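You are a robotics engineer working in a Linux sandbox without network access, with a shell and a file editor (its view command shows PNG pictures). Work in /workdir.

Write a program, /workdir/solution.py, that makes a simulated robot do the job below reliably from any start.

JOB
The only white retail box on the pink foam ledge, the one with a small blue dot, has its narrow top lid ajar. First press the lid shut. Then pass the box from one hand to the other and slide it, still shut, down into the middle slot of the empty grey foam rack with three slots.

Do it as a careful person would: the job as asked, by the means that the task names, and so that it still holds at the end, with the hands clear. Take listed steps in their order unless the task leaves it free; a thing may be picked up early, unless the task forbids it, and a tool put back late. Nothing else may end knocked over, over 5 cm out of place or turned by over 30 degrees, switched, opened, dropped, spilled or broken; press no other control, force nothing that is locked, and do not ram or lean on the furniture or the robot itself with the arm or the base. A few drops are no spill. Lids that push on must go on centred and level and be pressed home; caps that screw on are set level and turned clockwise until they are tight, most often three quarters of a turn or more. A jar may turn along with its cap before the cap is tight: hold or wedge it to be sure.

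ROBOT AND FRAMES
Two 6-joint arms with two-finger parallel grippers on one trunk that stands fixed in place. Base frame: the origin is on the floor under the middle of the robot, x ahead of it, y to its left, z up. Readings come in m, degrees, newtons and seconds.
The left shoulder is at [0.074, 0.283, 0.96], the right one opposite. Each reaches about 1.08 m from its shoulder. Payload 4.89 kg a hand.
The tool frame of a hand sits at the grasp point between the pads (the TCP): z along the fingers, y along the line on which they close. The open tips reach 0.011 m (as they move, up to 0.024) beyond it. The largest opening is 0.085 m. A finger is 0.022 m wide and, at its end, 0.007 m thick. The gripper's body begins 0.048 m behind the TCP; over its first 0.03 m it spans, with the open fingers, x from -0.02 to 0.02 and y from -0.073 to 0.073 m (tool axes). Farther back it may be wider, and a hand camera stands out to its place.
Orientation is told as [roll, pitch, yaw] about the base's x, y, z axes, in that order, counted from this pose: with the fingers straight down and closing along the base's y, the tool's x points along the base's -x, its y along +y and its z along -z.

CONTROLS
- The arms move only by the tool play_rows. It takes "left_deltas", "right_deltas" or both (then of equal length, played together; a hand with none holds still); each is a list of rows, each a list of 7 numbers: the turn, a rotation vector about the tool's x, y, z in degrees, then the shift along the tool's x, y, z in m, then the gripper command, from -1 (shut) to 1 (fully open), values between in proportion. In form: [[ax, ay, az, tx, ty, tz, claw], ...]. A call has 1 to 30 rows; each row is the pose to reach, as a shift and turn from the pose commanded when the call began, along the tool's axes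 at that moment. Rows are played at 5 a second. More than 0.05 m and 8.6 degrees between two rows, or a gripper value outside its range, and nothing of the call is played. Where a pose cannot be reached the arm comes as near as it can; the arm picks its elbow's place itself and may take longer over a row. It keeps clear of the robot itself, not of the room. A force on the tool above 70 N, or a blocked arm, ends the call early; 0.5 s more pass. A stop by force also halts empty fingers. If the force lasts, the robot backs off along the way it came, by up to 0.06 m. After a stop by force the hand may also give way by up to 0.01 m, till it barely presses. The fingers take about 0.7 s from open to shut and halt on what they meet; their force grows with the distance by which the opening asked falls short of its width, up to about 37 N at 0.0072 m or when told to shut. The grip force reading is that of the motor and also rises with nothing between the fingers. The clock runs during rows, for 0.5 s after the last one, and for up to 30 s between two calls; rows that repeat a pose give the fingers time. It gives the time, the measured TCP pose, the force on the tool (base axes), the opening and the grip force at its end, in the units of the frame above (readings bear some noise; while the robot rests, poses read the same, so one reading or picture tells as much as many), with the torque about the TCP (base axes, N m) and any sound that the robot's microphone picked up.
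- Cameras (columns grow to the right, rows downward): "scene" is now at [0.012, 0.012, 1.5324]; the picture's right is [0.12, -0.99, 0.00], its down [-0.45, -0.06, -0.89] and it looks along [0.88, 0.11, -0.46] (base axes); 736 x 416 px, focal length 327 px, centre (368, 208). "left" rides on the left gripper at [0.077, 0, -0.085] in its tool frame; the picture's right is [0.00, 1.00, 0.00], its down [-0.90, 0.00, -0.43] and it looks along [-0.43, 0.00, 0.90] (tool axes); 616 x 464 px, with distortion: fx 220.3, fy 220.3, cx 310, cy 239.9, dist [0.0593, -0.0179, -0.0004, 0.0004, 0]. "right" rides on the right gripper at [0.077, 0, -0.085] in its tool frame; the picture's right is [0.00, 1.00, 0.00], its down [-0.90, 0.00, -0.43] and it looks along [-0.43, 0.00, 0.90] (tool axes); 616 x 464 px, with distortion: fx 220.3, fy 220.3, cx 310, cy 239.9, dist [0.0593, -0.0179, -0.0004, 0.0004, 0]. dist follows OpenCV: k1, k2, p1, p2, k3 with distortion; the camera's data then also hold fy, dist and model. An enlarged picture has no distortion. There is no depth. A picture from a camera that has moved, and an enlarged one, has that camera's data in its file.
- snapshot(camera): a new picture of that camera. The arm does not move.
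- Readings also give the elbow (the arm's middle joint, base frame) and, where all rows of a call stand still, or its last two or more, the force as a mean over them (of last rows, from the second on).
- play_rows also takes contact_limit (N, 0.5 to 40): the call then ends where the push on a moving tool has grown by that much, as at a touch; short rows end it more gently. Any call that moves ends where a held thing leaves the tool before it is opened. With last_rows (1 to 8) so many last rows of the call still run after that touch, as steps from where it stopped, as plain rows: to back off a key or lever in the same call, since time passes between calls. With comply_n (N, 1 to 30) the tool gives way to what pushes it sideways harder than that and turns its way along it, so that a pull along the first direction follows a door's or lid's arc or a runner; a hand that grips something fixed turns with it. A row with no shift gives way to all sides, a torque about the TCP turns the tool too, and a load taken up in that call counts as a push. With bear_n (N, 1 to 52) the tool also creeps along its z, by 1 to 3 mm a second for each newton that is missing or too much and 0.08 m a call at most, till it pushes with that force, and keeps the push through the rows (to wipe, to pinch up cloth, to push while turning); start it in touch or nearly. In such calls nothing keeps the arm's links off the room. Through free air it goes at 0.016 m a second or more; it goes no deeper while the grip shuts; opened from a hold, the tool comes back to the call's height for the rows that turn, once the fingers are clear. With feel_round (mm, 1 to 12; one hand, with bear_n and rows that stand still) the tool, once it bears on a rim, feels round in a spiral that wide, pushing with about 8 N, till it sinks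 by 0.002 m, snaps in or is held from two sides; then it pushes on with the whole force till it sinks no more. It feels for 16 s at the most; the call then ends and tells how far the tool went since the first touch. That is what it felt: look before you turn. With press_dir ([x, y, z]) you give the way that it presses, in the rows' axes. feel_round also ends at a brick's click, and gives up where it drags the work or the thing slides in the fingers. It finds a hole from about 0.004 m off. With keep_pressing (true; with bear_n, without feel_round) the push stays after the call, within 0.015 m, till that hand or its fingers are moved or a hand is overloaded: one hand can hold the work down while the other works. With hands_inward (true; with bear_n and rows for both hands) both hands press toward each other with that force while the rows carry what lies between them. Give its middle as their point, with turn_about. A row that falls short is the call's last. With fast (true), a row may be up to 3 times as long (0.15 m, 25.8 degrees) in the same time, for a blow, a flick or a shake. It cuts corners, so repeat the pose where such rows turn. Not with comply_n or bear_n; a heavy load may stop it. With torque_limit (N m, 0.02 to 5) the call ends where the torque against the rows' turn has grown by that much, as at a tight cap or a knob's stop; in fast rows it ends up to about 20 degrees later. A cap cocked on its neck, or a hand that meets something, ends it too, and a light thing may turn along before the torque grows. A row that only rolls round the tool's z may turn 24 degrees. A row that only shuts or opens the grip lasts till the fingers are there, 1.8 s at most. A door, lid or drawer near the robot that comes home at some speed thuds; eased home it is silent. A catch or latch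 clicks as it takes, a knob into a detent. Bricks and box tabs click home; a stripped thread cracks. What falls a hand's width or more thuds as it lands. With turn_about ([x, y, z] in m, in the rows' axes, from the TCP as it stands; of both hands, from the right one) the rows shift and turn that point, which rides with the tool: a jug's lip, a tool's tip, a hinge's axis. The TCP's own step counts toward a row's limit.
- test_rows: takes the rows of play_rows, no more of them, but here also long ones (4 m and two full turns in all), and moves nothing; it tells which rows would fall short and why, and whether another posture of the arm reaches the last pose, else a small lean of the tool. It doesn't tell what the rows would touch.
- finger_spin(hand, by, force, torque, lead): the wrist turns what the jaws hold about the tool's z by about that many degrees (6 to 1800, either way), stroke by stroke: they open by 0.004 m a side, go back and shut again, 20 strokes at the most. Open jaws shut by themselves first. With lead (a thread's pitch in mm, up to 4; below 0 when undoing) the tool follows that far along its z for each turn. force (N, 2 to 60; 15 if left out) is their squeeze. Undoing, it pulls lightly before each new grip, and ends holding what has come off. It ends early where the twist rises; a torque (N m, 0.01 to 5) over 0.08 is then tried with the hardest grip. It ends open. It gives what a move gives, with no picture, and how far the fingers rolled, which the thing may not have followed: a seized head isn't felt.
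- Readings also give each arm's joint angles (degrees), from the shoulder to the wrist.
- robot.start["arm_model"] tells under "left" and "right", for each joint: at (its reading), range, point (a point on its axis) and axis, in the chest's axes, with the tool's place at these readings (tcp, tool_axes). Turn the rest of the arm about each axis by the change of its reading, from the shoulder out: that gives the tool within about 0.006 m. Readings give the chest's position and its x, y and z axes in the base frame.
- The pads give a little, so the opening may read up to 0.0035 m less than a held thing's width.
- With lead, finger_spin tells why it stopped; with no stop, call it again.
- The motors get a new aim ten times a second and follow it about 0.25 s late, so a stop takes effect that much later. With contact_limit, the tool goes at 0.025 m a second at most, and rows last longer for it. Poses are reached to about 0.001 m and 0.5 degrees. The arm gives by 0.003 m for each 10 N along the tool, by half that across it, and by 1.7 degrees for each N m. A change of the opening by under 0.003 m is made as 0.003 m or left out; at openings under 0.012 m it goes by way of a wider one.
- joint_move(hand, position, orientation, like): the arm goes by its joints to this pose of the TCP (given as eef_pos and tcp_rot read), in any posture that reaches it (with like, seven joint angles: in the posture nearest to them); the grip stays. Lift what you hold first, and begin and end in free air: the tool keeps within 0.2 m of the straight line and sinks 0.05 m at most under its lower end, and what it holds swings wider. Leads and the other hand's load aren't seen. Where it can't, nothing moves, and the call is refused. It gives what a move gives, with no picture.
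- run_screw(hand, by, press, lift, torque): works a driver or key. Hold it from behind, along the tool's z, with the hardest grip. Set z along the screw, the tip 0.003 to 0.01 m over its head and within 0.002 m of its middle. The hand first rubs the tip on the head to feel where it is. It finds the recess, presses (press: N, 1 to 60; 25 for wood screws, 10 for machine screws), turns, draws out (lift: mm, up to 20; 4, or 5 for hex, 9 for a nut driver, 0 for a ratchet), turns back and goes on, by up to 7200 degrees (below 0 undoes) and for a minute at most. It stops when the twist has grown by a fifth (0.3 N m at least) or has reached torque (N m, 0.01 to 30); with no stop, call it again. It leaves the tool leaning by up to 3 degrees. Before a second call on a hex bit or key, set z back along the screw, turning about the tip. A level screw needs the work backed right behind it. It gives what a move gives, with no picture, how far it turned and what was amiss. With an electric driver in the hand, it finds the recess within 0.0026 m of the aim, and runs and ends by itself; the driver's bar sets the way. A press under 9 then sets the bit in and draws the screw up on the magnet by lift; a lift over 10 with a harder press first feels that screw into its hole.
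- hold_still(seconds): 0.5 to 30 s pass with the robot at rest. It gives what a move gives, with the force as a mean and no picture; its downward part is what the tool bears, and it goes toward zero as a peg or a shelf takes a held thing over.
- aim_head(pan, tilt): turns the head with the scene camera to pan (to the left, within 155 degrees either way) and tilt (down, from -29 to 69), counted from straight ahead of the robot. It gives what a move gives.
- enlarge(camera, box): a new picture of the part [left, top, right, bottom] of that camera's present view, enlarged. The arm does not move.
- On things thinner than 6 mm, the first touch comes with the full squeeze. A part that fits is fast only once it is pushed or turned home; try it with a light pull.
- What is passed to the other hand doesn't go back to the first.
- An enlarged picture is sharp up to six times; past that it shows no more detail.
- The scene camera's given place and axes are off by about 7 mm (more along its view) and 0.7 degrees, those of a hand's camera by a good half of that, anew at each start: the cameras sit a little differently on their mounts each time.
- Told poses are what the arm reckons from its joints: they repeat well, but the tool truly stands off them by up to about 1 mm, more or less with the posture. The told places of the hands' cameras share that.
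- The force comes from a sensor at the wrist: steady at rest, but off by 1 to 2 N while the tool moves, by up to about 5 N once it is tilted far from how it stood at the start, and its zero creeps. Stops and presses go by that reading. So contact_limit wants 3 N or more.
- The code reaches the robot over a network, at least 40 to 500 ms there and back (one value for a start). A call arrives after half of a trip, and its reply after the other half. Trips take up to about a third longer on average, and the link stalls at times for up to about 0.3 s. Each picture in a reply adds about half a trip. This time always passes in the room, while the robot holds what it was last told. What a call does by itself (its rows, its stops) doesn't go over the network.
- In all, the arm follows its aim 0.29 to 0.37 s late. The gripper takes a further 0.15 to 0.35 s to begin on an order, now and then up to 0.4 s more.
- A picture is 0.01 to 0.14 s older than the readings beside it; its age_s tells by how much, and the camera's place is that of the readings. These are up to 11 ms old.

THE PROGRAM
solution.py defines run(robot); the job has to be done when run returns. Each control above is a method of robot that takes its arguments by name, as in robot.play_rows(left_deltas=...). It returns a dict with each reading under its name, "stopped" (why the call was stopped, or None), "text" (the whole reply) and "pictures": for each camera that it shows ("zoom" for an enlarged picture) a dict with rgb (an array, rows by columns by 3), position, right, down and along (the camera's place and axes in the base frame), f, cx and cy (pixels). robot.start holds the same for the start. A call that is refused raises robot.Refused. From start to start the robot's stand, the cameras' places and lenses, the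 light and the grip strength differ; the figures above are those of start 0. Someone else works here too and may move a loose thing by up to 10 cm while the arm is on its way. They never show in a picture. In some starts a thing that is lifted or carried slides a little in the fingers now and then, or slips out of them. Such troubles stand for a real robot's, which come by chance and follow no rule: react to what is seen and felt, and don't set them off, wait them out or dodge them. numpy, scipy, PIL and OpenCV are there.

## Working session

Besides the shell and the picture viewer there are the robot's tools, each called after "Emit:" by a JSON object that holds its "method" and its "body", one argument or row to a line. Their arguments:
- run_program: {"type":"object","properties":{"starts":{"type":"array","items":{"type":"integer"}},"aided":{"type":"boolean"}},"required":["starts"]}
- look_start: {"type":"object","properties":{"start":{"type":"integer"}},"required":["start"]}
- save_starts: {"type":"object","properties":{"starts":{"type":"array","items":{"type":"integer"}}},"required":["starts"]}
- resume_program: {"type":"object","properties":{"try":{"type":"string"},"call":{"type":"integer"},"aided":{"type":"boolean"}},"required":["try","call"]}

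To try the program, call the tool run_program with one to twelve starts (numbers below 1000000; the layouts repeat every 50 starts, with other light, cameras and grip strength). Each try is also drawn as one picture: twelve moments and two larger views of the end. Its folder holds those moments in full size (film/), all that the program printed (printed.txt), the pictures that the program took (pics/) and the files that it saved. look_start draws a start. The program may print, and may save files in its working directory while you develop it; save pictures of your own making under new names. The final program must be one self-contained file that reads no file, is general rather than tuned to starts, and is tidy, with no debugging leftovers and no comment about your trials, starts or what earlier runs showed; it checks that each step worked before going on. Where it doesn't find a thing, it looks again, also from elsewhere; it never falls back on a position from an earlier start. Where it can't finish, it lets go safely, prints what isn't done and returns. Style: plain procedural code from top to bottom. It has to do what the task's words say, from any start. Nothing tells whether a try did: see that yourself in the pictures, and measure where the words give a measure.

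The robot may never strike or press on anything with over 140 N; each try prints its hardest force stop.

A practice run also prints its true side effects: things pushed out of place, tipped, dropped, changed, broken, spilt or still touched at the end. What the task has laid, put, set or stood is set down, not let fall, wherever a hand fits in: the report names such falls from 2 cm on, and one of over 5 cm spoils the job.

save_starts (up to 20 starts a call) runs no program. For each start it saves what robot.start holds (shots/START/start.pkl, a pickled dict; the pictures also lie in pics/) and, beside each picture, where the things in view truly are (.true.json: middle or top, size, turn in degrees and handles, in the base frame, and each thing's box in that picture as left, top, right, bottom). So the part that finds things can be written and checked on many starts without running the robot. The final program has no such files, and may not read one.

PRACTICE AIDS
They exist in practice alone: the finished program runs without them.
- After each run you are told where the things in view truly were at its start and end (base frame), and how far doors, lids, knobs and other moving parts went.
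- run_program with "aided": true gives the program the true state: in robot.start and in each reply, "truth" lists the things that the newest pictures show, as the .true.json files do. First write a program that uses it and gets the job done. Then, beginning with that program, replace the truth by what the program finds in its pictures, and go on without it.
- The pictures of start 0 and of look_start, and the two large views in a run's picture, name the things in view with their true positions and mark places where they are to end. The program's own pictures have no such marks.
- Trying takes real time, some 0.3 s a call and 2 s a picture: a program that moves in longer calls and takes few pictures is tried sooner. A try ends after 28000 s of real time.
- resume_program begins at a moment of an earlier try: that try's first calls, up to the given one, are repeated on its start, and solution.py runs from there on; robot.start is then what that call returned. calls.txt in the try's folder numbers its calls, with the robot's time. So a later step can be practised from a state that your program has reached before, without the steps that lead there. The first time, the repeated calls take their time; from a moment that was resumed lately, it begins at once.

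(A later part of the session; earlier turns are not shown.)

```bash
cd /workdir && ls && cat p1_vision.py
```

```text
dev.py
kin.py
lib_motion.txt
mont.py
p1_vision.py
pics
runs
shots
solution.py
start0
t1.py
t2.py
t3.py
tab.py
"""Shut the lid of the blue-dot box, pass the box from the left hand to the right
and slide it into the middle slot of the foam rack.

Poses are 4 x 4 matrices in the base frame. The box and the rack have x along
their length (to the right), y away from the robot and z up; the box has its
origin at its middle, the rack at the mouth of its middle slot. Both are found
by matching their pattern in a picture and measured by fitting their edges.
"""
from itertools import product

import cv2
import numpy as np
from scipy.spatial.transform import Rotation

X, Y, Z = np.eye(3)

# Shapes of the things, in m. Patches are (left, right, bottom, top, grey).
BOX_HALF = np.array([0.0825, 0.0125, 0.0625])
LID_CARD = 0.001
DOT_CENTRE, DOT_RADIUS = np.array([0.0677, -0.0125, 0.0496]), 0.0059
BOX_PRINT = [(-0.033, 0.004, 0.006, 0.026, 0.7), (-0.025, 0.008, -0.025, -0.010, 0.65),
             (-0.017, 0.047, -0.016, 0.015, 0.3), (-0.041, -0.025, -0.015, 0.004, 0.2),
             (-0.025, -0.017, -0.007, 0.001, 0.2), (0.062, 0.073, 0.044, 0.055, 0.45),
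             (-0.073, -0.035, 0.047, 0.053, 0.7), (0.032, 0.058, 0.047, 0.053, 0.8),
             (-0.073, 0.013, -0.045, -0.039, 0.8), (0.044, 0.072, -0.049, -0.043, 0.7)]
PRINT_EDGES = [((-0.012, 0.0154), (0.042, 0.0154)), ((0.0465, 0.011), (0.0465, -0.011)),
               ((0.042, -0.0156), (0.010, -0.0156)), ((-0.038, 0.0042), (-0.028, 0.0042)),
               ((-0.028, -0.0146), (-0.038, -0.0146)), ((-0.041, -0.011), (-0.041, 0.001)),
               ((-0.031, 0.0258), (0.001, 0.0258)), ((-0.0331, 0.009), (-0.0331, 0.024)),
               ((0.006, -0.025), (-0.023, -0.025))]
RACK_HALF = np.array([0.102, 0.1051])
SLOT_HALF = np.array([0.0836, 0.0136])
SLOT_PITCH = 0.0702
SLOT_DEPTH = 0.030

# The gripper, in the tool frame.
FULL_WIDTH = 0.085
CAMERA_PLACE = np.array([0.077, 0.0, -0.085])
CAMERA_AIM = np.array([-0.232, 0.0, 0.973])  # a line of sight that clears the fingers

PATTERN_PIXEL = 0.0025
EDGE_STEP = 0.003


class Trouble(Exception):
    """A step could not be finished."""


# ---------------------------------------------------------------- geometry

def unit(v):
    return v / np.linalg.norm(v, axis=-1, keepdims=True)


def pose_of(place=(0, 0, 0), axes=np.eye(3)):
    pose = np.eye(4)
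    pose[:3, :3], pose[:3, 3] = axes, place
    return pose


def turn(axis, degrees):
    return pose_of(axes=Rotation.from_rotvec(np.radians(degrees) * axis).as_matrix())


def axes_along(z, x):
    """Axes with the given z and with x as near to the given one as it can be."""
    y = unit(np.cross(z, x))
    return np.column_stack([np.cross(y, unit(z)), y, unit(z)])


def apply(pose, points):
    return points @ pose[:3, :3].T + pose[:3, 3]


def step_between(a, b):
    """Shift (m) and rotation vector (rad) from pose a to pose b, in a's axes."""
    change = np.linalg.solve(a, b)
    return np.r_[change[:3, 3], Rotation.from_matrix(change[:3, :3]).as_rotvec()]


def stepped(pose, step):
    return pose @ pose_of(step[:3], Rotation.from_rotvec(step[3:]).as_matrix())


def apart(a, b):
    """Distance (m) and angle (degrees) between two poses."""
    step = step_between(a, b)
    return np.linalg.norm(step[:3]), np.degrees(np.linalg.norm(step[3:]))


def spread(metres, degrees):
    """Six standard deviations of a pose, from one or three of each kind."""
    return np.r_[np.ones(3) * metres, np.ones(3) * np.radians(degrees)]


# ---------------------------------------------------------------- models

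def edge_samples(start, end, darker=(0, 0, 0), facing=(0, 0, 0)):
    """Rows of point, tangent, darker side (zero: either) and the face that the edge lies on."""
    start, end = np.array(start, float), np.array(end, float)
    count = max(1, round(np.linalg.norm(end - start) / EDGE_STEP))
    points = start + np.outer((np.arange(count) + 0.5) / count, end - start)
    return [np.array([point, unit(end - start), darker, facing]) for point in points]


def draw_pattern(half, patches):
    x, y = np.meshgrid(*[np.arange(-round(h / PATTERN_PIXEL), round(h / PATTERN_PIXEL) + 1)
                         * PATTERN_PIXEL for h in half])
    pattern = np.ones(x.shape, np.float32)
    for left, right, bottom, top, grey in patches:
        cover = np.clip(np.minimum(x - left, right - x) / PATTERN_PIXEL + 0.5, 0, 1)
        cover *= np.clip(np.minimum(y - bottom, top - y) / PATTERN_PIXEL + 0.5, 0, 1)
        pattern += cover * (grey - pattern)
    return cv2.GaussianBlur(pattern, (0, 0), 0.8)


def box_model():
    edges = []
    for axis in range(3):
        for signs in product((-1, 1), repeat=2):
            start = np.insert(signs, axis, -1) * BOX_HALF
            end = np.insert(signs, axis, 1) * BOX_HALF
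            start[2] += LID_CARD * (start[2] > 0)
            end[2] += LID_CARD * (end[2] > 0)
            edges += edge_samples(start, end)
    for (x0, z0), (x1, z1) in PRINT_EDGES:
        start, end = np.array([x0, -BOX_HALF[1], z0]), np.array([x1, -BOX_HALF[1], z1])
        edges += edge_samples(start, end, np.cross(Y, unit(end - start)), -Y)
    for angle in np.radians(np.arange(0, 360, 20)):
        outward = np.cos(angle) * X + np.sin(angle) * Z
        edges.append(np.array([DOT_CENTRE + DOT_RADIUS * outward, np.cross(Y, outward), -outward, -Y]))
    return {"edges": np.array(edges), "solid": (pose_of(), BOX_HALF - 0.0003),
            "face": pose_of(-BOX_HALF[1] * Y) @ turn(X, 90),
            "pattern": draw_pattern(BOX_HALF[::2] - 0.005, BOX_PRINT)}


def rack_model():
    edges, patches = [], []
    for centre, half, dark in [(0, RACK_HALF, 0)] + [(k * SLOT_PITCH, SLOT_HALF, 1) for k in (-1, 0, 1)]:
        corners = [np.array([sx * half[0], centre + sy * half[1], 0])
                   for sx, sy in ((-1, -1), (1, -1), (1, 1), (-1, 1), (-1, -1))]
        for start, end in zip(corners, corners[1:]):
            edges += edge_samples(start, end, dark * np.cross(Z, unit(end - start)), Z)
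        if dark:
            patches.append((-half[0], half[0], centre - half[1], centre + half[1], 0.3))
    return {"edges": np.array(edges), "solid": (pose_of(-0.0175 * Z), np.r_[RACK_HALF, 0.017]),
            "face": pose_of(), "pattern": draw_pattern(RACK_HALF - 0.005, patches)}


BOX, RACK = box_model(), rack_model()


def solid_at(model, pose):
    return pose @ model["solid"][0], model["solid"][1]


# ---------------------------------------------------------------- vision

def view_of(picture, mount_error, solids):
    """A picture made ready for measuring, with the solids that may hide things in it."""
    axes = np.column_stack([picture["right"], picture["down"], picture["along"]])
    camera = pose_of(picture["position"], Rotation.from_matrix(axes).as_matrix())
    return {"image": cv2.GaussianBlur(picture["rgb"].astype(np.float32), (0, 0), 0.9),
            "camera": stepped(camera, mount_error), "f": picture["f"],
            "centre": np.array([picture["cx"], picture["cy"]]) - 0.5, "solids": list(solids)}


def project(view, points):
    local = apply(np.linalg.inv(view["camera"]), points)
    depth = np.maximum(local[..., 2], 1e-4)
    return view["f"] * local[..., :2] / depth[..., None] + view["centre"], depth


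def colours_at(view, pixels):
    return cv2.remap(view["image"], pixels.astype(np.float32), None, cv2.INTER_LINEAR,
                     borderMode=cv2.BORDER_REPLICATE)


def visible(view, points, solids=()):
    """Which points lie in the picture and behind none of the solids."""
    pixels, depth = project(view, points)
    size = np.array(view["image"].shape[1::-1])
    seen = (depth > 0.02) & np.all((pixels > 5) & (pixels < size - 6), axis=1)
    for pose, half in view["solids"] + list(solids):
        inverse = np.linalg.inv(pose)
        eye = apply(inverse, view["camera"][:3, 3])
        rays = apply(inverse, points) - eye + 1e-12
        bounds = np.sort([(-half - eye) / rays, (half - eye) / rays], axis=0)
        enter, leave = bounds[0].max(axis=1), bounds[1].min(axis=1)
        seen &= ~((enter < leave) & (enter < 1) & (leave > 0))
    return seen


def match_pattern(view, model, guesses, radius):
    """The best match of the model's pattern in the faces' planes, around the guessed poses."""
    depth = project(view, guesses[0][:3, 3])[1]
    grey = cv2.GaussianBlur(view["image"].mean(axis=2), (0, 0), 0.6 * PATTERN_PIXEL * view["f"] / depth)
    lens = np.array([[view["f"], 0, view["centre"][0]], [0, view["f"], view["centre"][1]], [0, 0, 1]])
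    margin = round(radius / PATTERN_PIXEL)
    size = np.array(model["pattern"].shape[::-1]) + 2 * margin
    corner = -(size - 1) / 2 * PATTERN_PIXEL
    grid = np.array([[PATTERN_PIXEL, 0, corner[0]], [0, PATTERN_PIXEL, corner[1]], [0, 0, 0], [0, 0, 1]])
    floor = 2.0 * (np.indices(size[::-1]).sum(axis=0) % 2).astype(np.float32)  # blank areas match nothing
    best_score, best_pose = -1.0, guesses[0]
    for guess in guesses:
        face = np.linalg.solve(view["camera"], guess @ model["face"])
        if face[:3, 2] @ unit(face[:3, 3]) > -0.2:
            continue
        flat = cv2.warpPerspective(grey, lens @ face[:3] @ grid, tuple(size.tolist()),
                                   flags=cv2.INTER_LINEAR | cv2.WARP_INVERSE_MAP,
                                   borderMode=cv2.BORDER_REPLICATE)
        _, score, _, at = cv2.minMaxLoc(cv2.matchTemplate(flat + floor, model["pattern"], cv2.TM_CCOEFF_NORMED))
        if score > best_score:
            shift = model["face"][:3, :2] @ ((np.array(at) - margin) * PATTERN_PIXEL)
            best_score, best_pose = score, guess @ pose_of(shift)
    return best_pose, best_score


def find_edges(view, model, pose, reach):
    """For each visible edge sample: how far off (px) the picture's edge lies, its weight,
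    how a step of the pose moves it, and the pixels that the reach spans."""
    local, tangents, darker, facing = model["edges"].transpose(1, 0, 2)
    points = apply(pose, local)
    sight = unit(apply(np.linalg.inv(pose), view["camera"][:3, 3]) - local)
    seen = visible(view, points, [solid_at(model, pose)])
    seen &= ((sight * facing).sum(axis=1) > 0.25) | ~facing.any(axis=1)
    seen &= np.abs((sight * tangents).sum(axis=1)) < 0.97
    if not seen.any():
        return np.zeros(0), np.zeros(0), np.zeros((0, 6)), np.zeros(0)
    local, tangents, darker = local[seen], tangents[seen], darker[seen]
    pixels, depth = project(view, points[seen])
    along = unit(project(view, apply(pose, local + 1e-4 * tangents))[0] - pixels)
    across = along[:, ::-1] * [-1, 1]
    polarity = np.sign(((project(view, apply(pose, local + 1e-4 * darker))[0] - pixels) * across).sum(axis=1))
    polarity *= darker.any(axis=1)

    span = np.maximum(reach * view["f"] / depth, 2.5)
    steps = np.arange(-np.ceil(span.max()) - 2, np.ceil(span.max()) + 3)
    line = pixels[:, None] + steps[:, None] * across[:, None]
    profile = np.mean([colours_at(view, line + k * along[:, None]) for k in (-2, -1, 0, 1, 2)], axis=0)
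    slope = (profile[:, 2:] - profile[:, :-2]) / 2
    steps = steps[1:-1]
    strength = np.where(polarity[:, None] == 0, np.sqrt((slope ** 2).mean(axis=2)),
                        -polarity[:, None] * slope.mean(axis=2))
    before, here, after = strength[:, :-2], strength[:, 1:-1], strength[:, 2:]
    steps = steps[1:-1]
    peaks = (here >= before) & (here > after) & (np.abs(steps) <= span[:, None])
    merit = np.sqrt(np.maximum(here, 0)) * peaks * np.exp(-(steps / span[:, None]) ** 2)
    rows, best = np.arange(len(merit)), merit.argmax(axis=1)
    before, here, after = before[rows, best], here[rows, best], after[rows, best]
    offset = steps[best] + np.clip(0.5 * (after - before) / np.maximum(2 * here - before - after, 1e-6), -1, 1)
    weight = np.clip((here - 1.0) / 3.0, 0, 1) * peaks[rows, best]

    ray = (pixels - view["centre"]) / view["f"]
    gradient = np.c_[across, -(across * ray).sum(axis=1)] * (view["f"] / depth)[:, None]
    gradient = gradient @ view["camera"][:3, :3].T @ pose[:3, :3]
    return offset, weight, np.c_[gradient, np.cross(local, gradient)], span


def fit_edges(views, model, guess, doubt, reach=0.008):
    """The pose that lays the model's edges on those in the views, and the share that fits.
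    doubt is the spread of the guess in its own axes."""
    pose, share = guess, 0.0
    for span_m in np.geomspace(reach, 0.001, 8):
        offset, weight, jacobian, span = map(np.concatenate, zip(*[
            find_edges(view, model, pose, span_m) for view in views]))
        if len(offset) < 25:
            return guess, 0.0
        step, strayed = np.zeros(6), step_between(guess, pose)
        for _ in range(5):
            trust = weight / (1 + ((offset - jacobian @ step) / (0.3 * span)) ** 2) ** 2 / (0.5 * span) ** 2
            step = np.linalg.solve(jacobian.T * trust @ jacobian + np.diag(doubt ** -2.0),
                                   jacobian.T * trust @ offset - strayed / doubt ** 2)
        pose = stepped(pose, step)
        share = np.mean((np.abs(offset - jacobian @ step) < 0.6 * span) & (weight > 0.2))
    return pose, share
```

```bash
cd /workdir && cat lib_motion.txt && cat t3.py && cat dev.py && cat kin.py && cat solution.py
```

```text
import numpy as np, cv2, json
from scipy.spatial.transform import Rotation as Rot
np.set_printoptions(precision=4,suppress=True,linewidth=160)
R0=np.diag([-1.,1,-1]); UP=np.array([0,0,1.])
def rot(rpy): return Rot.from_euler('xyz',rpy,degrees=True).as_matrix()@R0
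def rv(axis,deg): return Rot.from_rotvec(np.array(axis,float)*np.radians(deg)).as_matrix()
S={'r':None,'w':{'left':0.085,'right':0.085},'T':{}}
def note(r):
    S['r']={**(S['r'] or {}),**r}
    for t in r.get('truth') or []: S['T'][t['name']]=t
    return r
def pose(h): return np.array(S['r'][h+'_eef_pos']),rot(S['r'][h+'_tcp_rot'])
def rep(tag,h):
    r=S['r']; extra=[l for l in r['text'].split('\n') if not l.startswith(('t:','left_','right_','chest','head','left j','right j'))]
    print(f"{r['t']:.1f} {tag} {h}",r[h+'_eef_pos'],r[h+'_tcp_rot'],'F',r[h+'_contact_force'],'M',r[h+'_moment'],'w',r[h+'_width'],r[h+'_gripper_force'],r['stopped'],extra)
def move(robot,h,p,R,step=0.04,turn=7,w=None,tag='',**kw):
    if w is not None: S['w'][h]=w
    c=2*S['w'][h]/0.085-1
    while True:
        p0,Rr=pose(h); d=Rr.T@(np.array(p)-p0); a=np.degrees(Rot.from_matrix(Rr.T@R).as_rotvec())
        n=max(1,int(np.ceil(max(np.linalg.norm(d)/step,np.linalg.norm(a)/turn))))
        rows=[[*map(float,a*k/n),*map(float,d*k/n),c] for k in range(1,min(n,30)+1)]
        r=note(robot.play_rows(**{h+'_deltas':rows},**kw))
        if n<=30 or r['stopped']: break
    rep(tag,h); return r
def grip(robot,h,w,n=4):
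    S['w'][h]=w; r=note(robot.play_rows(**{h+'_deltas':[[0,0,0,0,0,0,2*w/0.085-1]]*n})); rep('grip',h); return r
def px(p,X):
    d=np.array(X)-p['position']; return np.array([p['cx']+p['f']*(d@p['right'])/(d@p['along']),p['cy']+p['f']*(d@p['down'])/(d@p['along'])])
def zoom(robot,cam,X,size):
    p=note(robot.snapshot(camera=cam))['pictures'][cam]
    u=px(p,X); h=size/2*p['f']/((np.array(X)-p['position'])@p['along']); H,W=p['rgb'].shape[:2]
    b=[max(0,int(u[0]-h)),max(0,int(u[1]-h*H/W)),min(W,int(u[0]+h)),min(H,int(u[1]+h*H/W))]
    return note(robot.enlarge(camera=cam,box=b))['pictures']['zoom']
def inplane(u,up,lean,flip=1):
    l=np.radians(lean); z=np.sin(l)*u-np.cos(l)*up; x=(np.cos(l)*u+np.sin(l)*up)*flip
    return np.c_[x,np.cross(z,x),z]
def truth():
    for k in ('blue-dot retail box','blue-dot retail box lid','foam box rack','middle rack slot'):
        if k in S['T']: print('   T',{a:b for a,b in S['T'][k].items() if a in('name','centre','top','yaw','tilt','now','foot_top_z')})
def unit(v): v=np.array(v,float); return v/np.linalg.norm(v)
def frame(z,x):
    z=unit(z); y=unit(np.cross(z,x)); return np.c_[np.cross(y,z),y,z]
def view(target,d,dist,side):
    d=unit(d); R=frame(-d,side)@frame([-0.232,0,0.973],[1,0,0]).T
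    return np.array(target)+d*dist-R@np.array([0.077,0,-0.085]),R
from dev import *; import p1_vision as S, time
from scipy.optimize import least_squares
for s in (11,12,13,14):
    z=zooms(f'runs/007_start{s}'); l=s%4; g=true_rack(l); obs=[]
    for i in range(3,9):
        v=S.view_of(z[i],np.zeros(6),[]); p0,sc=S.match_pattern(v,S.RACK,[g],0.03)
        p,sh=S.fit_edges([v],S.RACK,p0,S.spread(0.02,5)); obs.append((0 if i<6 else 1,v['camera'],np.linalg.solve(v['camera'],p)))
    def res(x):
        P=S.stepped(g,x[:6]); m=x[6:].reshape(2,6)
        return np.concatenate([S.step_between(P,S.stepped(C,m[k])@O)/S.spread(0.0005,0.12) for k,C,O in obs]+[a/S.spread(0.0035,0.35) for a in m])
    r=least_squares(res,np.zeros(18),x_scale=0.001); u=np.r_[1000,1000,1000,57.3,57.3,57.3]
    print(s,'rack',r.x[:6]*u,'\n   right',r.x[6:12]*u,'left',r.x[12:]*u,'\n   rms',np.sqrt(((r.fun[:36].reshape(6,6)*S.spread(0.0005,0.12)*u)**2).mean(0)))
    for i in (9,10):
        v=S.view_of(z[i],r.x[12:],[]); p,sh=S.fit_edges([v],S.BOX,true_box(l),S.spread(0.02,5)); print('   box',S.step_between(true_box(l),p)*u,sh)
import numpy as np,cv2,json,glob
from scipy.spatial.transform import Rotation as Rot
np.set_printoptions(precision=3,suppress=True,linewidth=170)
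def load(f):
    p=json.load(open(f[:-4]+'.json'))
    for k in('position','right','down','along'): p[k]=np.array(p[k])
    p['rgb']=cv2.imread(f)[:,:,::-1].copy(); p['file']=f; return p
OFF={0:(0,0),1:(-0.05,0.05),2:(-0.1,0),3:(-0.05,0)}
def T(R,p):
    M=np.eye(4);M[:3,:3]=R;M[:3,3]=p;return M
def rz(d): return Rot.from_euler('z',d,degrees=True).as_matrix()
def true_box(l): return T(rz(-72),np.array([0.906,0.158,0.8125])+[*OFF[l],0])
def true_rack(l): return T(Rot.from_euler('y',4.3,degrees=True).as_matrix()@rz(-90),np.array([0.9173,-0.1,0.792])+[*OFF[l],0])
def zooms(d): return [load(f) for f in sorted(glob.glob(d+'/pics/*zoom.png'))]
def draw(S,view,model,pose,scale=1,solids=()):
    im=np.clip(view['image'][:,:,::-1],0,255).astype(np.uint8).copy()
    im=cv2.resize(im,None,fx=scale,fy=scale,interpolation=cv2.INTER_CUBIC)
    P=S.apply(pose,model['edges'][:,0]); v=S.visible(view,P,[S.solid_at(model,pose)])
    for u in S.project(view,P[v])[0]: 
        a=((u+.5)*scale-.5).round().astype(int); cv2.circle(im,tuple(map(int,a)),1,(0,255,0),-1)
    return im
def seg_res(S,view,model,pose,reach=0.0015):
    """mean offset (mm, along the sample's outward direction) for each edge sample"""
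    out={}
    E=model['edges']; key=[(tuple(np.round(e[1],2)),tuple(np.round((e[0]-e[1]*(e[0]@e[1]))*1000,1))) for e in E]
    for k in dict.fromkeys(key):
        m=dict(model); m['edges']=E[[i for i,a in enumerate(key) if a==k]]
        o,w,J,s=S.find_edges(view,m,pose,reach)
        if (w>0.3).sum()>=min(3,len(m['edges'])):
            g=J[w>0.3,:3]; out[k]=(o[w>0.3],g)
    return out
import numpy as np,pickle
from scipy.spatial.transform import Rotation as Rot
from scipy.optimize import least_squares
M=pickle.load(open('/workdir/shots/0/start.pkl','rb'))['arm_model']
CH=np.array([0,0,0.96])
def fk(h,q,pts=False):
    m=M[h];R=np.eye(3);t=np.zeros(3);P=[]
    for i in range(7):
        p=np.array(m['point'][i]);P.append(R@p+t+CH)
        if i==2: continue
        a=np.array(m['axis'][i]);a=a/np.linalg.norm(a)
        Ri=Rot.from_rotvec(a*np.radians(q[i]-m['at'][i])).as_matrix()
        t=R@(p-Ri@p)+t;R=R@Ri
    o=(R@np.array(m['tcp'])+t+CH,R@np.array(m['tool_axes']).T)
    return o+(np.array(P),) if pts else o
def ik(h,p,R,q0=None):
    m=M[h];q0=np.array(m['at'] if q0 is None else q0,float);I=[0,1,3,4,5,6]
    lo=np.array(m['range'])[I,0];hi=np.array(m['range'])[I,1]
    def f(x):
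        q=np.zeros(7);q[I]=x;pp,RR=fk(h,q)
        return np.r_[(pp-p)*1000,Rot.from_matrix(RR@R.T).as_rotvec()*200]
    s=least_squares(f,np.clip(q0[I],lo+.01,hi-.01),bounds=(lo,hi))
    q=np.zeros(7);q[I]=s.x
    return q,np.linalg.norm(s.fun)
def path(h,poses,q0=None,n=8):
    q=np.array(M[h]['at'] if q0 is None else q0);p0,R0=fk(h,q);out=[]
    for p,R in poses:
        rv=Rot.from_matrix(R0.T@R).as_rotvec();w=0
        for k in range(1,n+1):
            q,e=ik(h,p0+(np.array(p)-p0)*k/n,R0@Rot.from_rotvec(rv*k/n).as_matrix(),q);w=max(w,e)
        out.append((q,w));p0,R0=np.array(p),R
    return out
def inplane(yaw,lean,flip):
    # box long axis u (towards the right), lean>0: fingers point towards u
    u=np.array([np.cos(np.radians(yaw)),np.sin(np.radians(yaw)),0]);up=np.array([0,0,1.])
    z=np.sin(np.radians(lean))*u-np.cos(np.radians(lean))*up
    x=(np.cos(np.radians(lean))*u+np.sin(np.radians(lean))*up)*flip
    return np.c_[x,np.cross(z,x),z]
if __name__=='__main__':
    np.set_printoptions(precision=1,suppress=True)
    print(fk('left',[18.4,39.4,0,92.2,166.9,110.8,26.8])[0]*1000,fk('right',[12.6,62.9,0,25.9,88.7,90,12.6])[0]*1000)
    for bx,by in ((0.906,0.158),(0.806,0.158),(0.93,0.1),(0.856,0.28)):
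      for lean in (0,20,30,45,60,70):
        for flip in (1,-1):
            o=path('left',[((bx,by+0.05,0.95),inplane(-72,lean,flip)),((bx,by+0.05,0.85),inplane(-72,lean,flip))])
            print('L',bx,by,lean,flip,o[0][0],round(o[0][1],1),o[1][0],round(o[1][1],1))
    for bx,by in ((0.915,-0.12),(0.815,-0.12),(0.91,0.05),(0.91,0.1)):
      for lean in (0,-20,-30,-45,-60):
        for flip in (1,):
            o=path('right',[((bx,by,0.95),inplane(-90,lean,flip)),((bx,by,0.86),inplane(-90,lean,flip))])
            print('R',bx,by,lean,flip,o[0][0],round(o[0][1],1),o[1][0],round(o[1][1],1))
import numpy as np, cv2, json
from scipy.spatial.transform import Rotation as Rot
np.set_printoptions(precision=4,suppress=True,linewidth=160)
R0=np.diag([-1.,1,-1]); UP=np.array([0,0,1.])
def rot(rpy): return Rot.from_euler('xyz',rpy,degrees=True).as_matrix()@R0
def rv(axis,deg): return Rot.from_rotvec(np.array(axis,float)*np.radians(deg)).as_matrix()
S={'r':None,'w':{'left':0.085,'right':0.085},'T':{}}
def note(r):
    S['r']={**(S['r'] or {}),**r}
    for t in r.get('truth') or []: S['T'][t['name']]=t
    return r
def pose(h): return np.array(S['r'][h+'_eef_pos']),rot(S['r'][h+'_tcp_rot'])
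def rep(tag,h):
    r=S['r']; extra=[l for l in r['text'].split('\n') if not l.startswith(('t:','left_','right_','chest','head','left j','right j'))]
    print(f"{r['t']:.1f} {tag} {h}",r[h+'_eef_pos'],r[h+'_tcp_rot'],'F',r[h+'_contact_force'],'M',r[h+'_moment'],'w',r[h+'_width'],r[h+'_gripper_force'],r['stopped'],extra)
def move(robot,h,p,R,step=0.04,turn=7,w=None,tag='',**kw):
    if w is not None: S['w'][h]=w
    c=2*S['w'][h]/0.085-1
    while True:
        p0,Rr=pose(h); d=Rr.T@(np.array(p)-p0); a=np.degrees(Rot.from_matrix(Rr.T@R).as_rotvec())
        n=max(1,int(np.ceil(max(np.linalg.norm(d)/step,np.linalg.norm(a)/turn))))
        rows=[[*map(float,a*k/n),*map(float,d*k/n),c] for k in range(1,min(n,30)+1)]
        r=note(robot.play_rows(**{h+'_deltas':rows},**kw))
        if n<=30 or r['stopped']: break
    rep(tag,h); return r
def grip(robot,h,w,n=4):
    S['w'][h]=w; r=note(robot.play_rows(**{h+'_deltas':[[0,0,0,0,0,0,2*w/0.085-1]]*n})); rep('grip',h); return r
def px(p,X):
    d=np.array(X)-p['position']; return np.array([p['cx']+p['f']*(d@p['right'])/(d@p['along']),p['cy']+p['f']*(d@p['down'])/(d@p['along'])])
def zoom(robot,cam,X,size):
    p=note(robot.snapshot(camera=cam))['pictures'][cam]
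    u=px(p,X); h=size/2*p['f']/((np.array(X)-p['position'])@p['along']); H,W=p['rgb'].shape[:2]
    b=[max(0,int(u[0]-h)),max(0,int(u[1]-h*H/W)),min(W,int(u[0]+h)),min(H,int(u[1]+h*H/W))]
    return note(robot.enlarge(camera=cam,box=b))['pictures']['zoom']
def inplane(u,up,lean,flip=1):
    l=np.radians(lean); z=np.sin(l)*u-np.cos(l)*up; x=(np.cos(l)*u+np.sin(l)*up)*flip
    return np.c_[x,np.cross(z,x),z]
def truth():
    for k in ('blue-dot retail box','blue-dot retail box lid','foam box rack','middle rack slot'):
        if k in S['T']: print('   T',{a:b for a,b in S['T'][k].items() if a in('name','centre','top','yaw','tilt','now','foot_top_z')})
def unit(v): v=np.array(v,float); return v/np.linalg.norm(v)
def frame(z,x):
    z=unit(z); y=unit(np.cross(z,x)); return np.c_[np.cross(y,z),y,z]
def view(target,d,dist,side):
    d=unit(d); R=frame(-d,side)@frame([-0.232,0,0.973],[1,0,0]).T
    return np.array(target)+d*dist-R@np.array([0.077,0,-0.085]),R
import builtins
def rep(*a): pass
def run(robot):
    note(robot.start)
    note(robot.aim_head(pan=3,tilt=35))
    note(robot.snapshot(camera='scene'))
    B=S['T']['blue-dot retail box']; c=np.array(B['centre']); u=rv(UP,B['yaw'])[:,0]; n=np.cross(u,UP)
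    rk=np.array(S['T']['middle rack slot']['top'])+UP*0.03
    zoom(robot,'scene',(c+rk)/2,0.9); zoom(robot,'scene',c,0.36); zoom(robot,'scene',rk,0.36)
    home=pose('right')
    for v in [((-0.55,-0.1,0.8),0.28,(0,1,0)),((-0.55,-0.1,0.8),0.28,(-1,0,0)),((-0.15,-0.7,0.7),0.28,(0,-1,0))]:
        move(robot,'right',*view(rk,*v)); note(robot.hold_still(seconds=0.5)); zoom(robot,'right',rk,0.40)
    move(robot,'right',rk+[-0.1,-0.25,0.2],pose('right')[1])
    for v in [((-0.7,0.25,0.7),0.30,(0,1,0)),((-0.7,0.25,0.7),0.30,(-1,0,0)),((-0.25,0.55,0.8),0.34,(0,-1,0))]:
        move(robot,'left',*view(rk,*v)); note(robot.hold_still(seconds=0.5)); zoom(robot,'left',rk,0.40)
    for v in [(n+UP*0.8-u*0.2,0.26,-UP),(n+UP*0.25,0.22,-UP)]:
        move(robot,'left',*view(c,*v)); note(robot.hold_still(seconds=0.5)); zoom(robot,'left',c,0.32)
    print(S['T']['blue-dot retail box']['centre'],S['T']['middle rack slot']['top'])
```

View /workdir/start0/pics/000_scene.png

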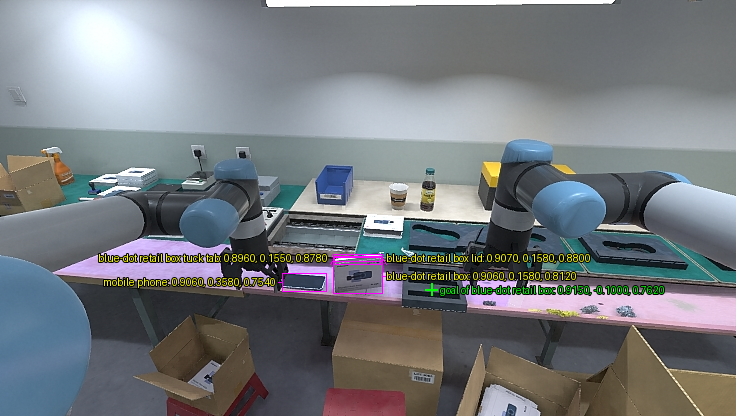

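```bash
cd /workdir && ls runs runs/005_start0 runs/007_start11/pics && cat mont.py && python3 mont.py runs/005_start0 005 041 043 048 052 063 068 077 079 081; ls shots/0 shots/0/pics; cat shots/0/pics/*scene*.true.json | head -c 3500
```

```text
runs:
002_start1
004_start0
005_start0
006_start1
006_start10
006_start2
006_start3
006_start4
006_start5
006_start6
006_start7
006_start8
006_start9
007_start11
007_start12
007_start13
007_start14

runs/005_start0:
calls.txt
film
film.png
pics
printed.txt
solution.py

runs/007_start11/pics:
000_left.json
000_left.png
000_right.json
000_right.png
000_scene.json
000_scene.png
002_scene.json
002_scene.png
003_scene.json
003_scene.png
004_zoom.json
004_zoom.png
005_scene.json
005_scene.png
006_zoom.json
006_zoom.png
007_scene.json
007_scene.png
008_zoom.json
008_zoom.png
012_right.json
012_right.png
013_zoom.json
013_zoom.png
017_right.json
017_right.png
018_zoom.json
018_zoom.png
022_right.json
022_right.png
023_zoom.json
023_zoom.png
028_left.json
028_left.png
029_zoom.json
029_zoom.png
033_left.json
033_left.png
034_zoom.json
034_zoom.png
038_left.json
038_left.png
039_zoom.json
039_zoom.png
043_left.json
043_left.png
044_zoom.json
044_zoom.png
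048_left.json
048_left.png
049_zoom.json
049_zoom.png
import sys,cv2,numpy as np,os
def mont(files,out,cols=2,W=736,H=464):
    ims=[]
    for f in files:
        im=cv2.imread(f) if isinstance(f,str) else f[1]
        name=f if isinstance(f,str) else f[0]
        s=min(W/im.shape[1],H/im.shape[0]); im=cv2.resize(im,None,fx=s,fy=s,interpolation=cv2.INTER_AREA) if s!=1 else im
        c=np.zeros((H,W,3),np.uint8); c[:im.shape[0],:im.shape[1]]=im[:H,:W]
        cv2.putText(c,name[-34:],(3,14),0,0.45,(0,255,255),1); ims.append(c)
    while len(ims)%cols: ims.append(np.zeros((H,W,3),np.uint8))
    cv2.imwrite(out,np.vstack([np.hstack(ims[i:i+cols]) for i in range(0,len(ims),cols)]))
if __name__=='__main__':
    import glob
    d=sys.argv[1]; mont([glob.glob(f'{d}/pics/{int(n):03d}_*.png')[0] for n in sys.argv[2:]],'/tmp/m.png')
shots/0:
pics
start.pkl

shots/0/pics:
000_left.json
000_left.png
000_left.true.json
000_right.json
000_right.png
000_right.true.json
000_scene.json
000_scene.png
000_scene.true.json
{"time_s": 0.0, "things": [{"name": "blue-dot retail box lid", "centre": [0.907, 0.158, 0.88], "handles": [[0.901, 0.156, 0.883]], "moves": "turns", "axis": [-0.31, 0.95, 0.0], "pivot": [0.917, 0.161, 0.876], "now": 23.3, "shut_open": [0.0, 110.0], "box": [333, 254, 382, 261]}, {"name": "blue-dot retail box", "centre": [0.906, 0.158, 0.812], "size": [0.165, 0.025, 0.125], "yaw": -72.0, "tilt": 0, "foot_top_z": [0.75, 0.875], "box": [333, 257, 382, 293]}, {"name": "middle rack slot", "top": [0.915, -0.1, 0.762], "size": [0.167, 0.027], "yaw": -90.0}, {"name": "blue-dot retail box left dust flap", "centre": [0.883, 0.227, 0.876], "handles": [[0.884, 0.22, 0.879]], "moves": "turns", "axis": [-0.95, -0.31, 0.0], "pivot": [0.88, 0.236, 0.874], "now": 13.4, "shut_open": [0.0, 90.0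]}, {"name": "blue-dot retail box tuck tab", "centre": [0.896, 0.155, 0.878], "handles": [[0.896, 0.155, 0.875]], "moves": "turns", "axis": [0.31, -0.95, 0.0], "pivot": [0.898, 0.155, 0.884], "now": 103.0, "shut_open": [90.0, 22.0], "box": [334, 256, 381, 264]}, {"name": "mobile phone", "centre": [0.906, 0.358, 0.754], "size": [0.156, 0.075, 0.009], "yaw": -89.0, "tilt": 0, "foot_top_z": [0.75, 0.759], "box": [282, 273, 326, 291]}]}
```

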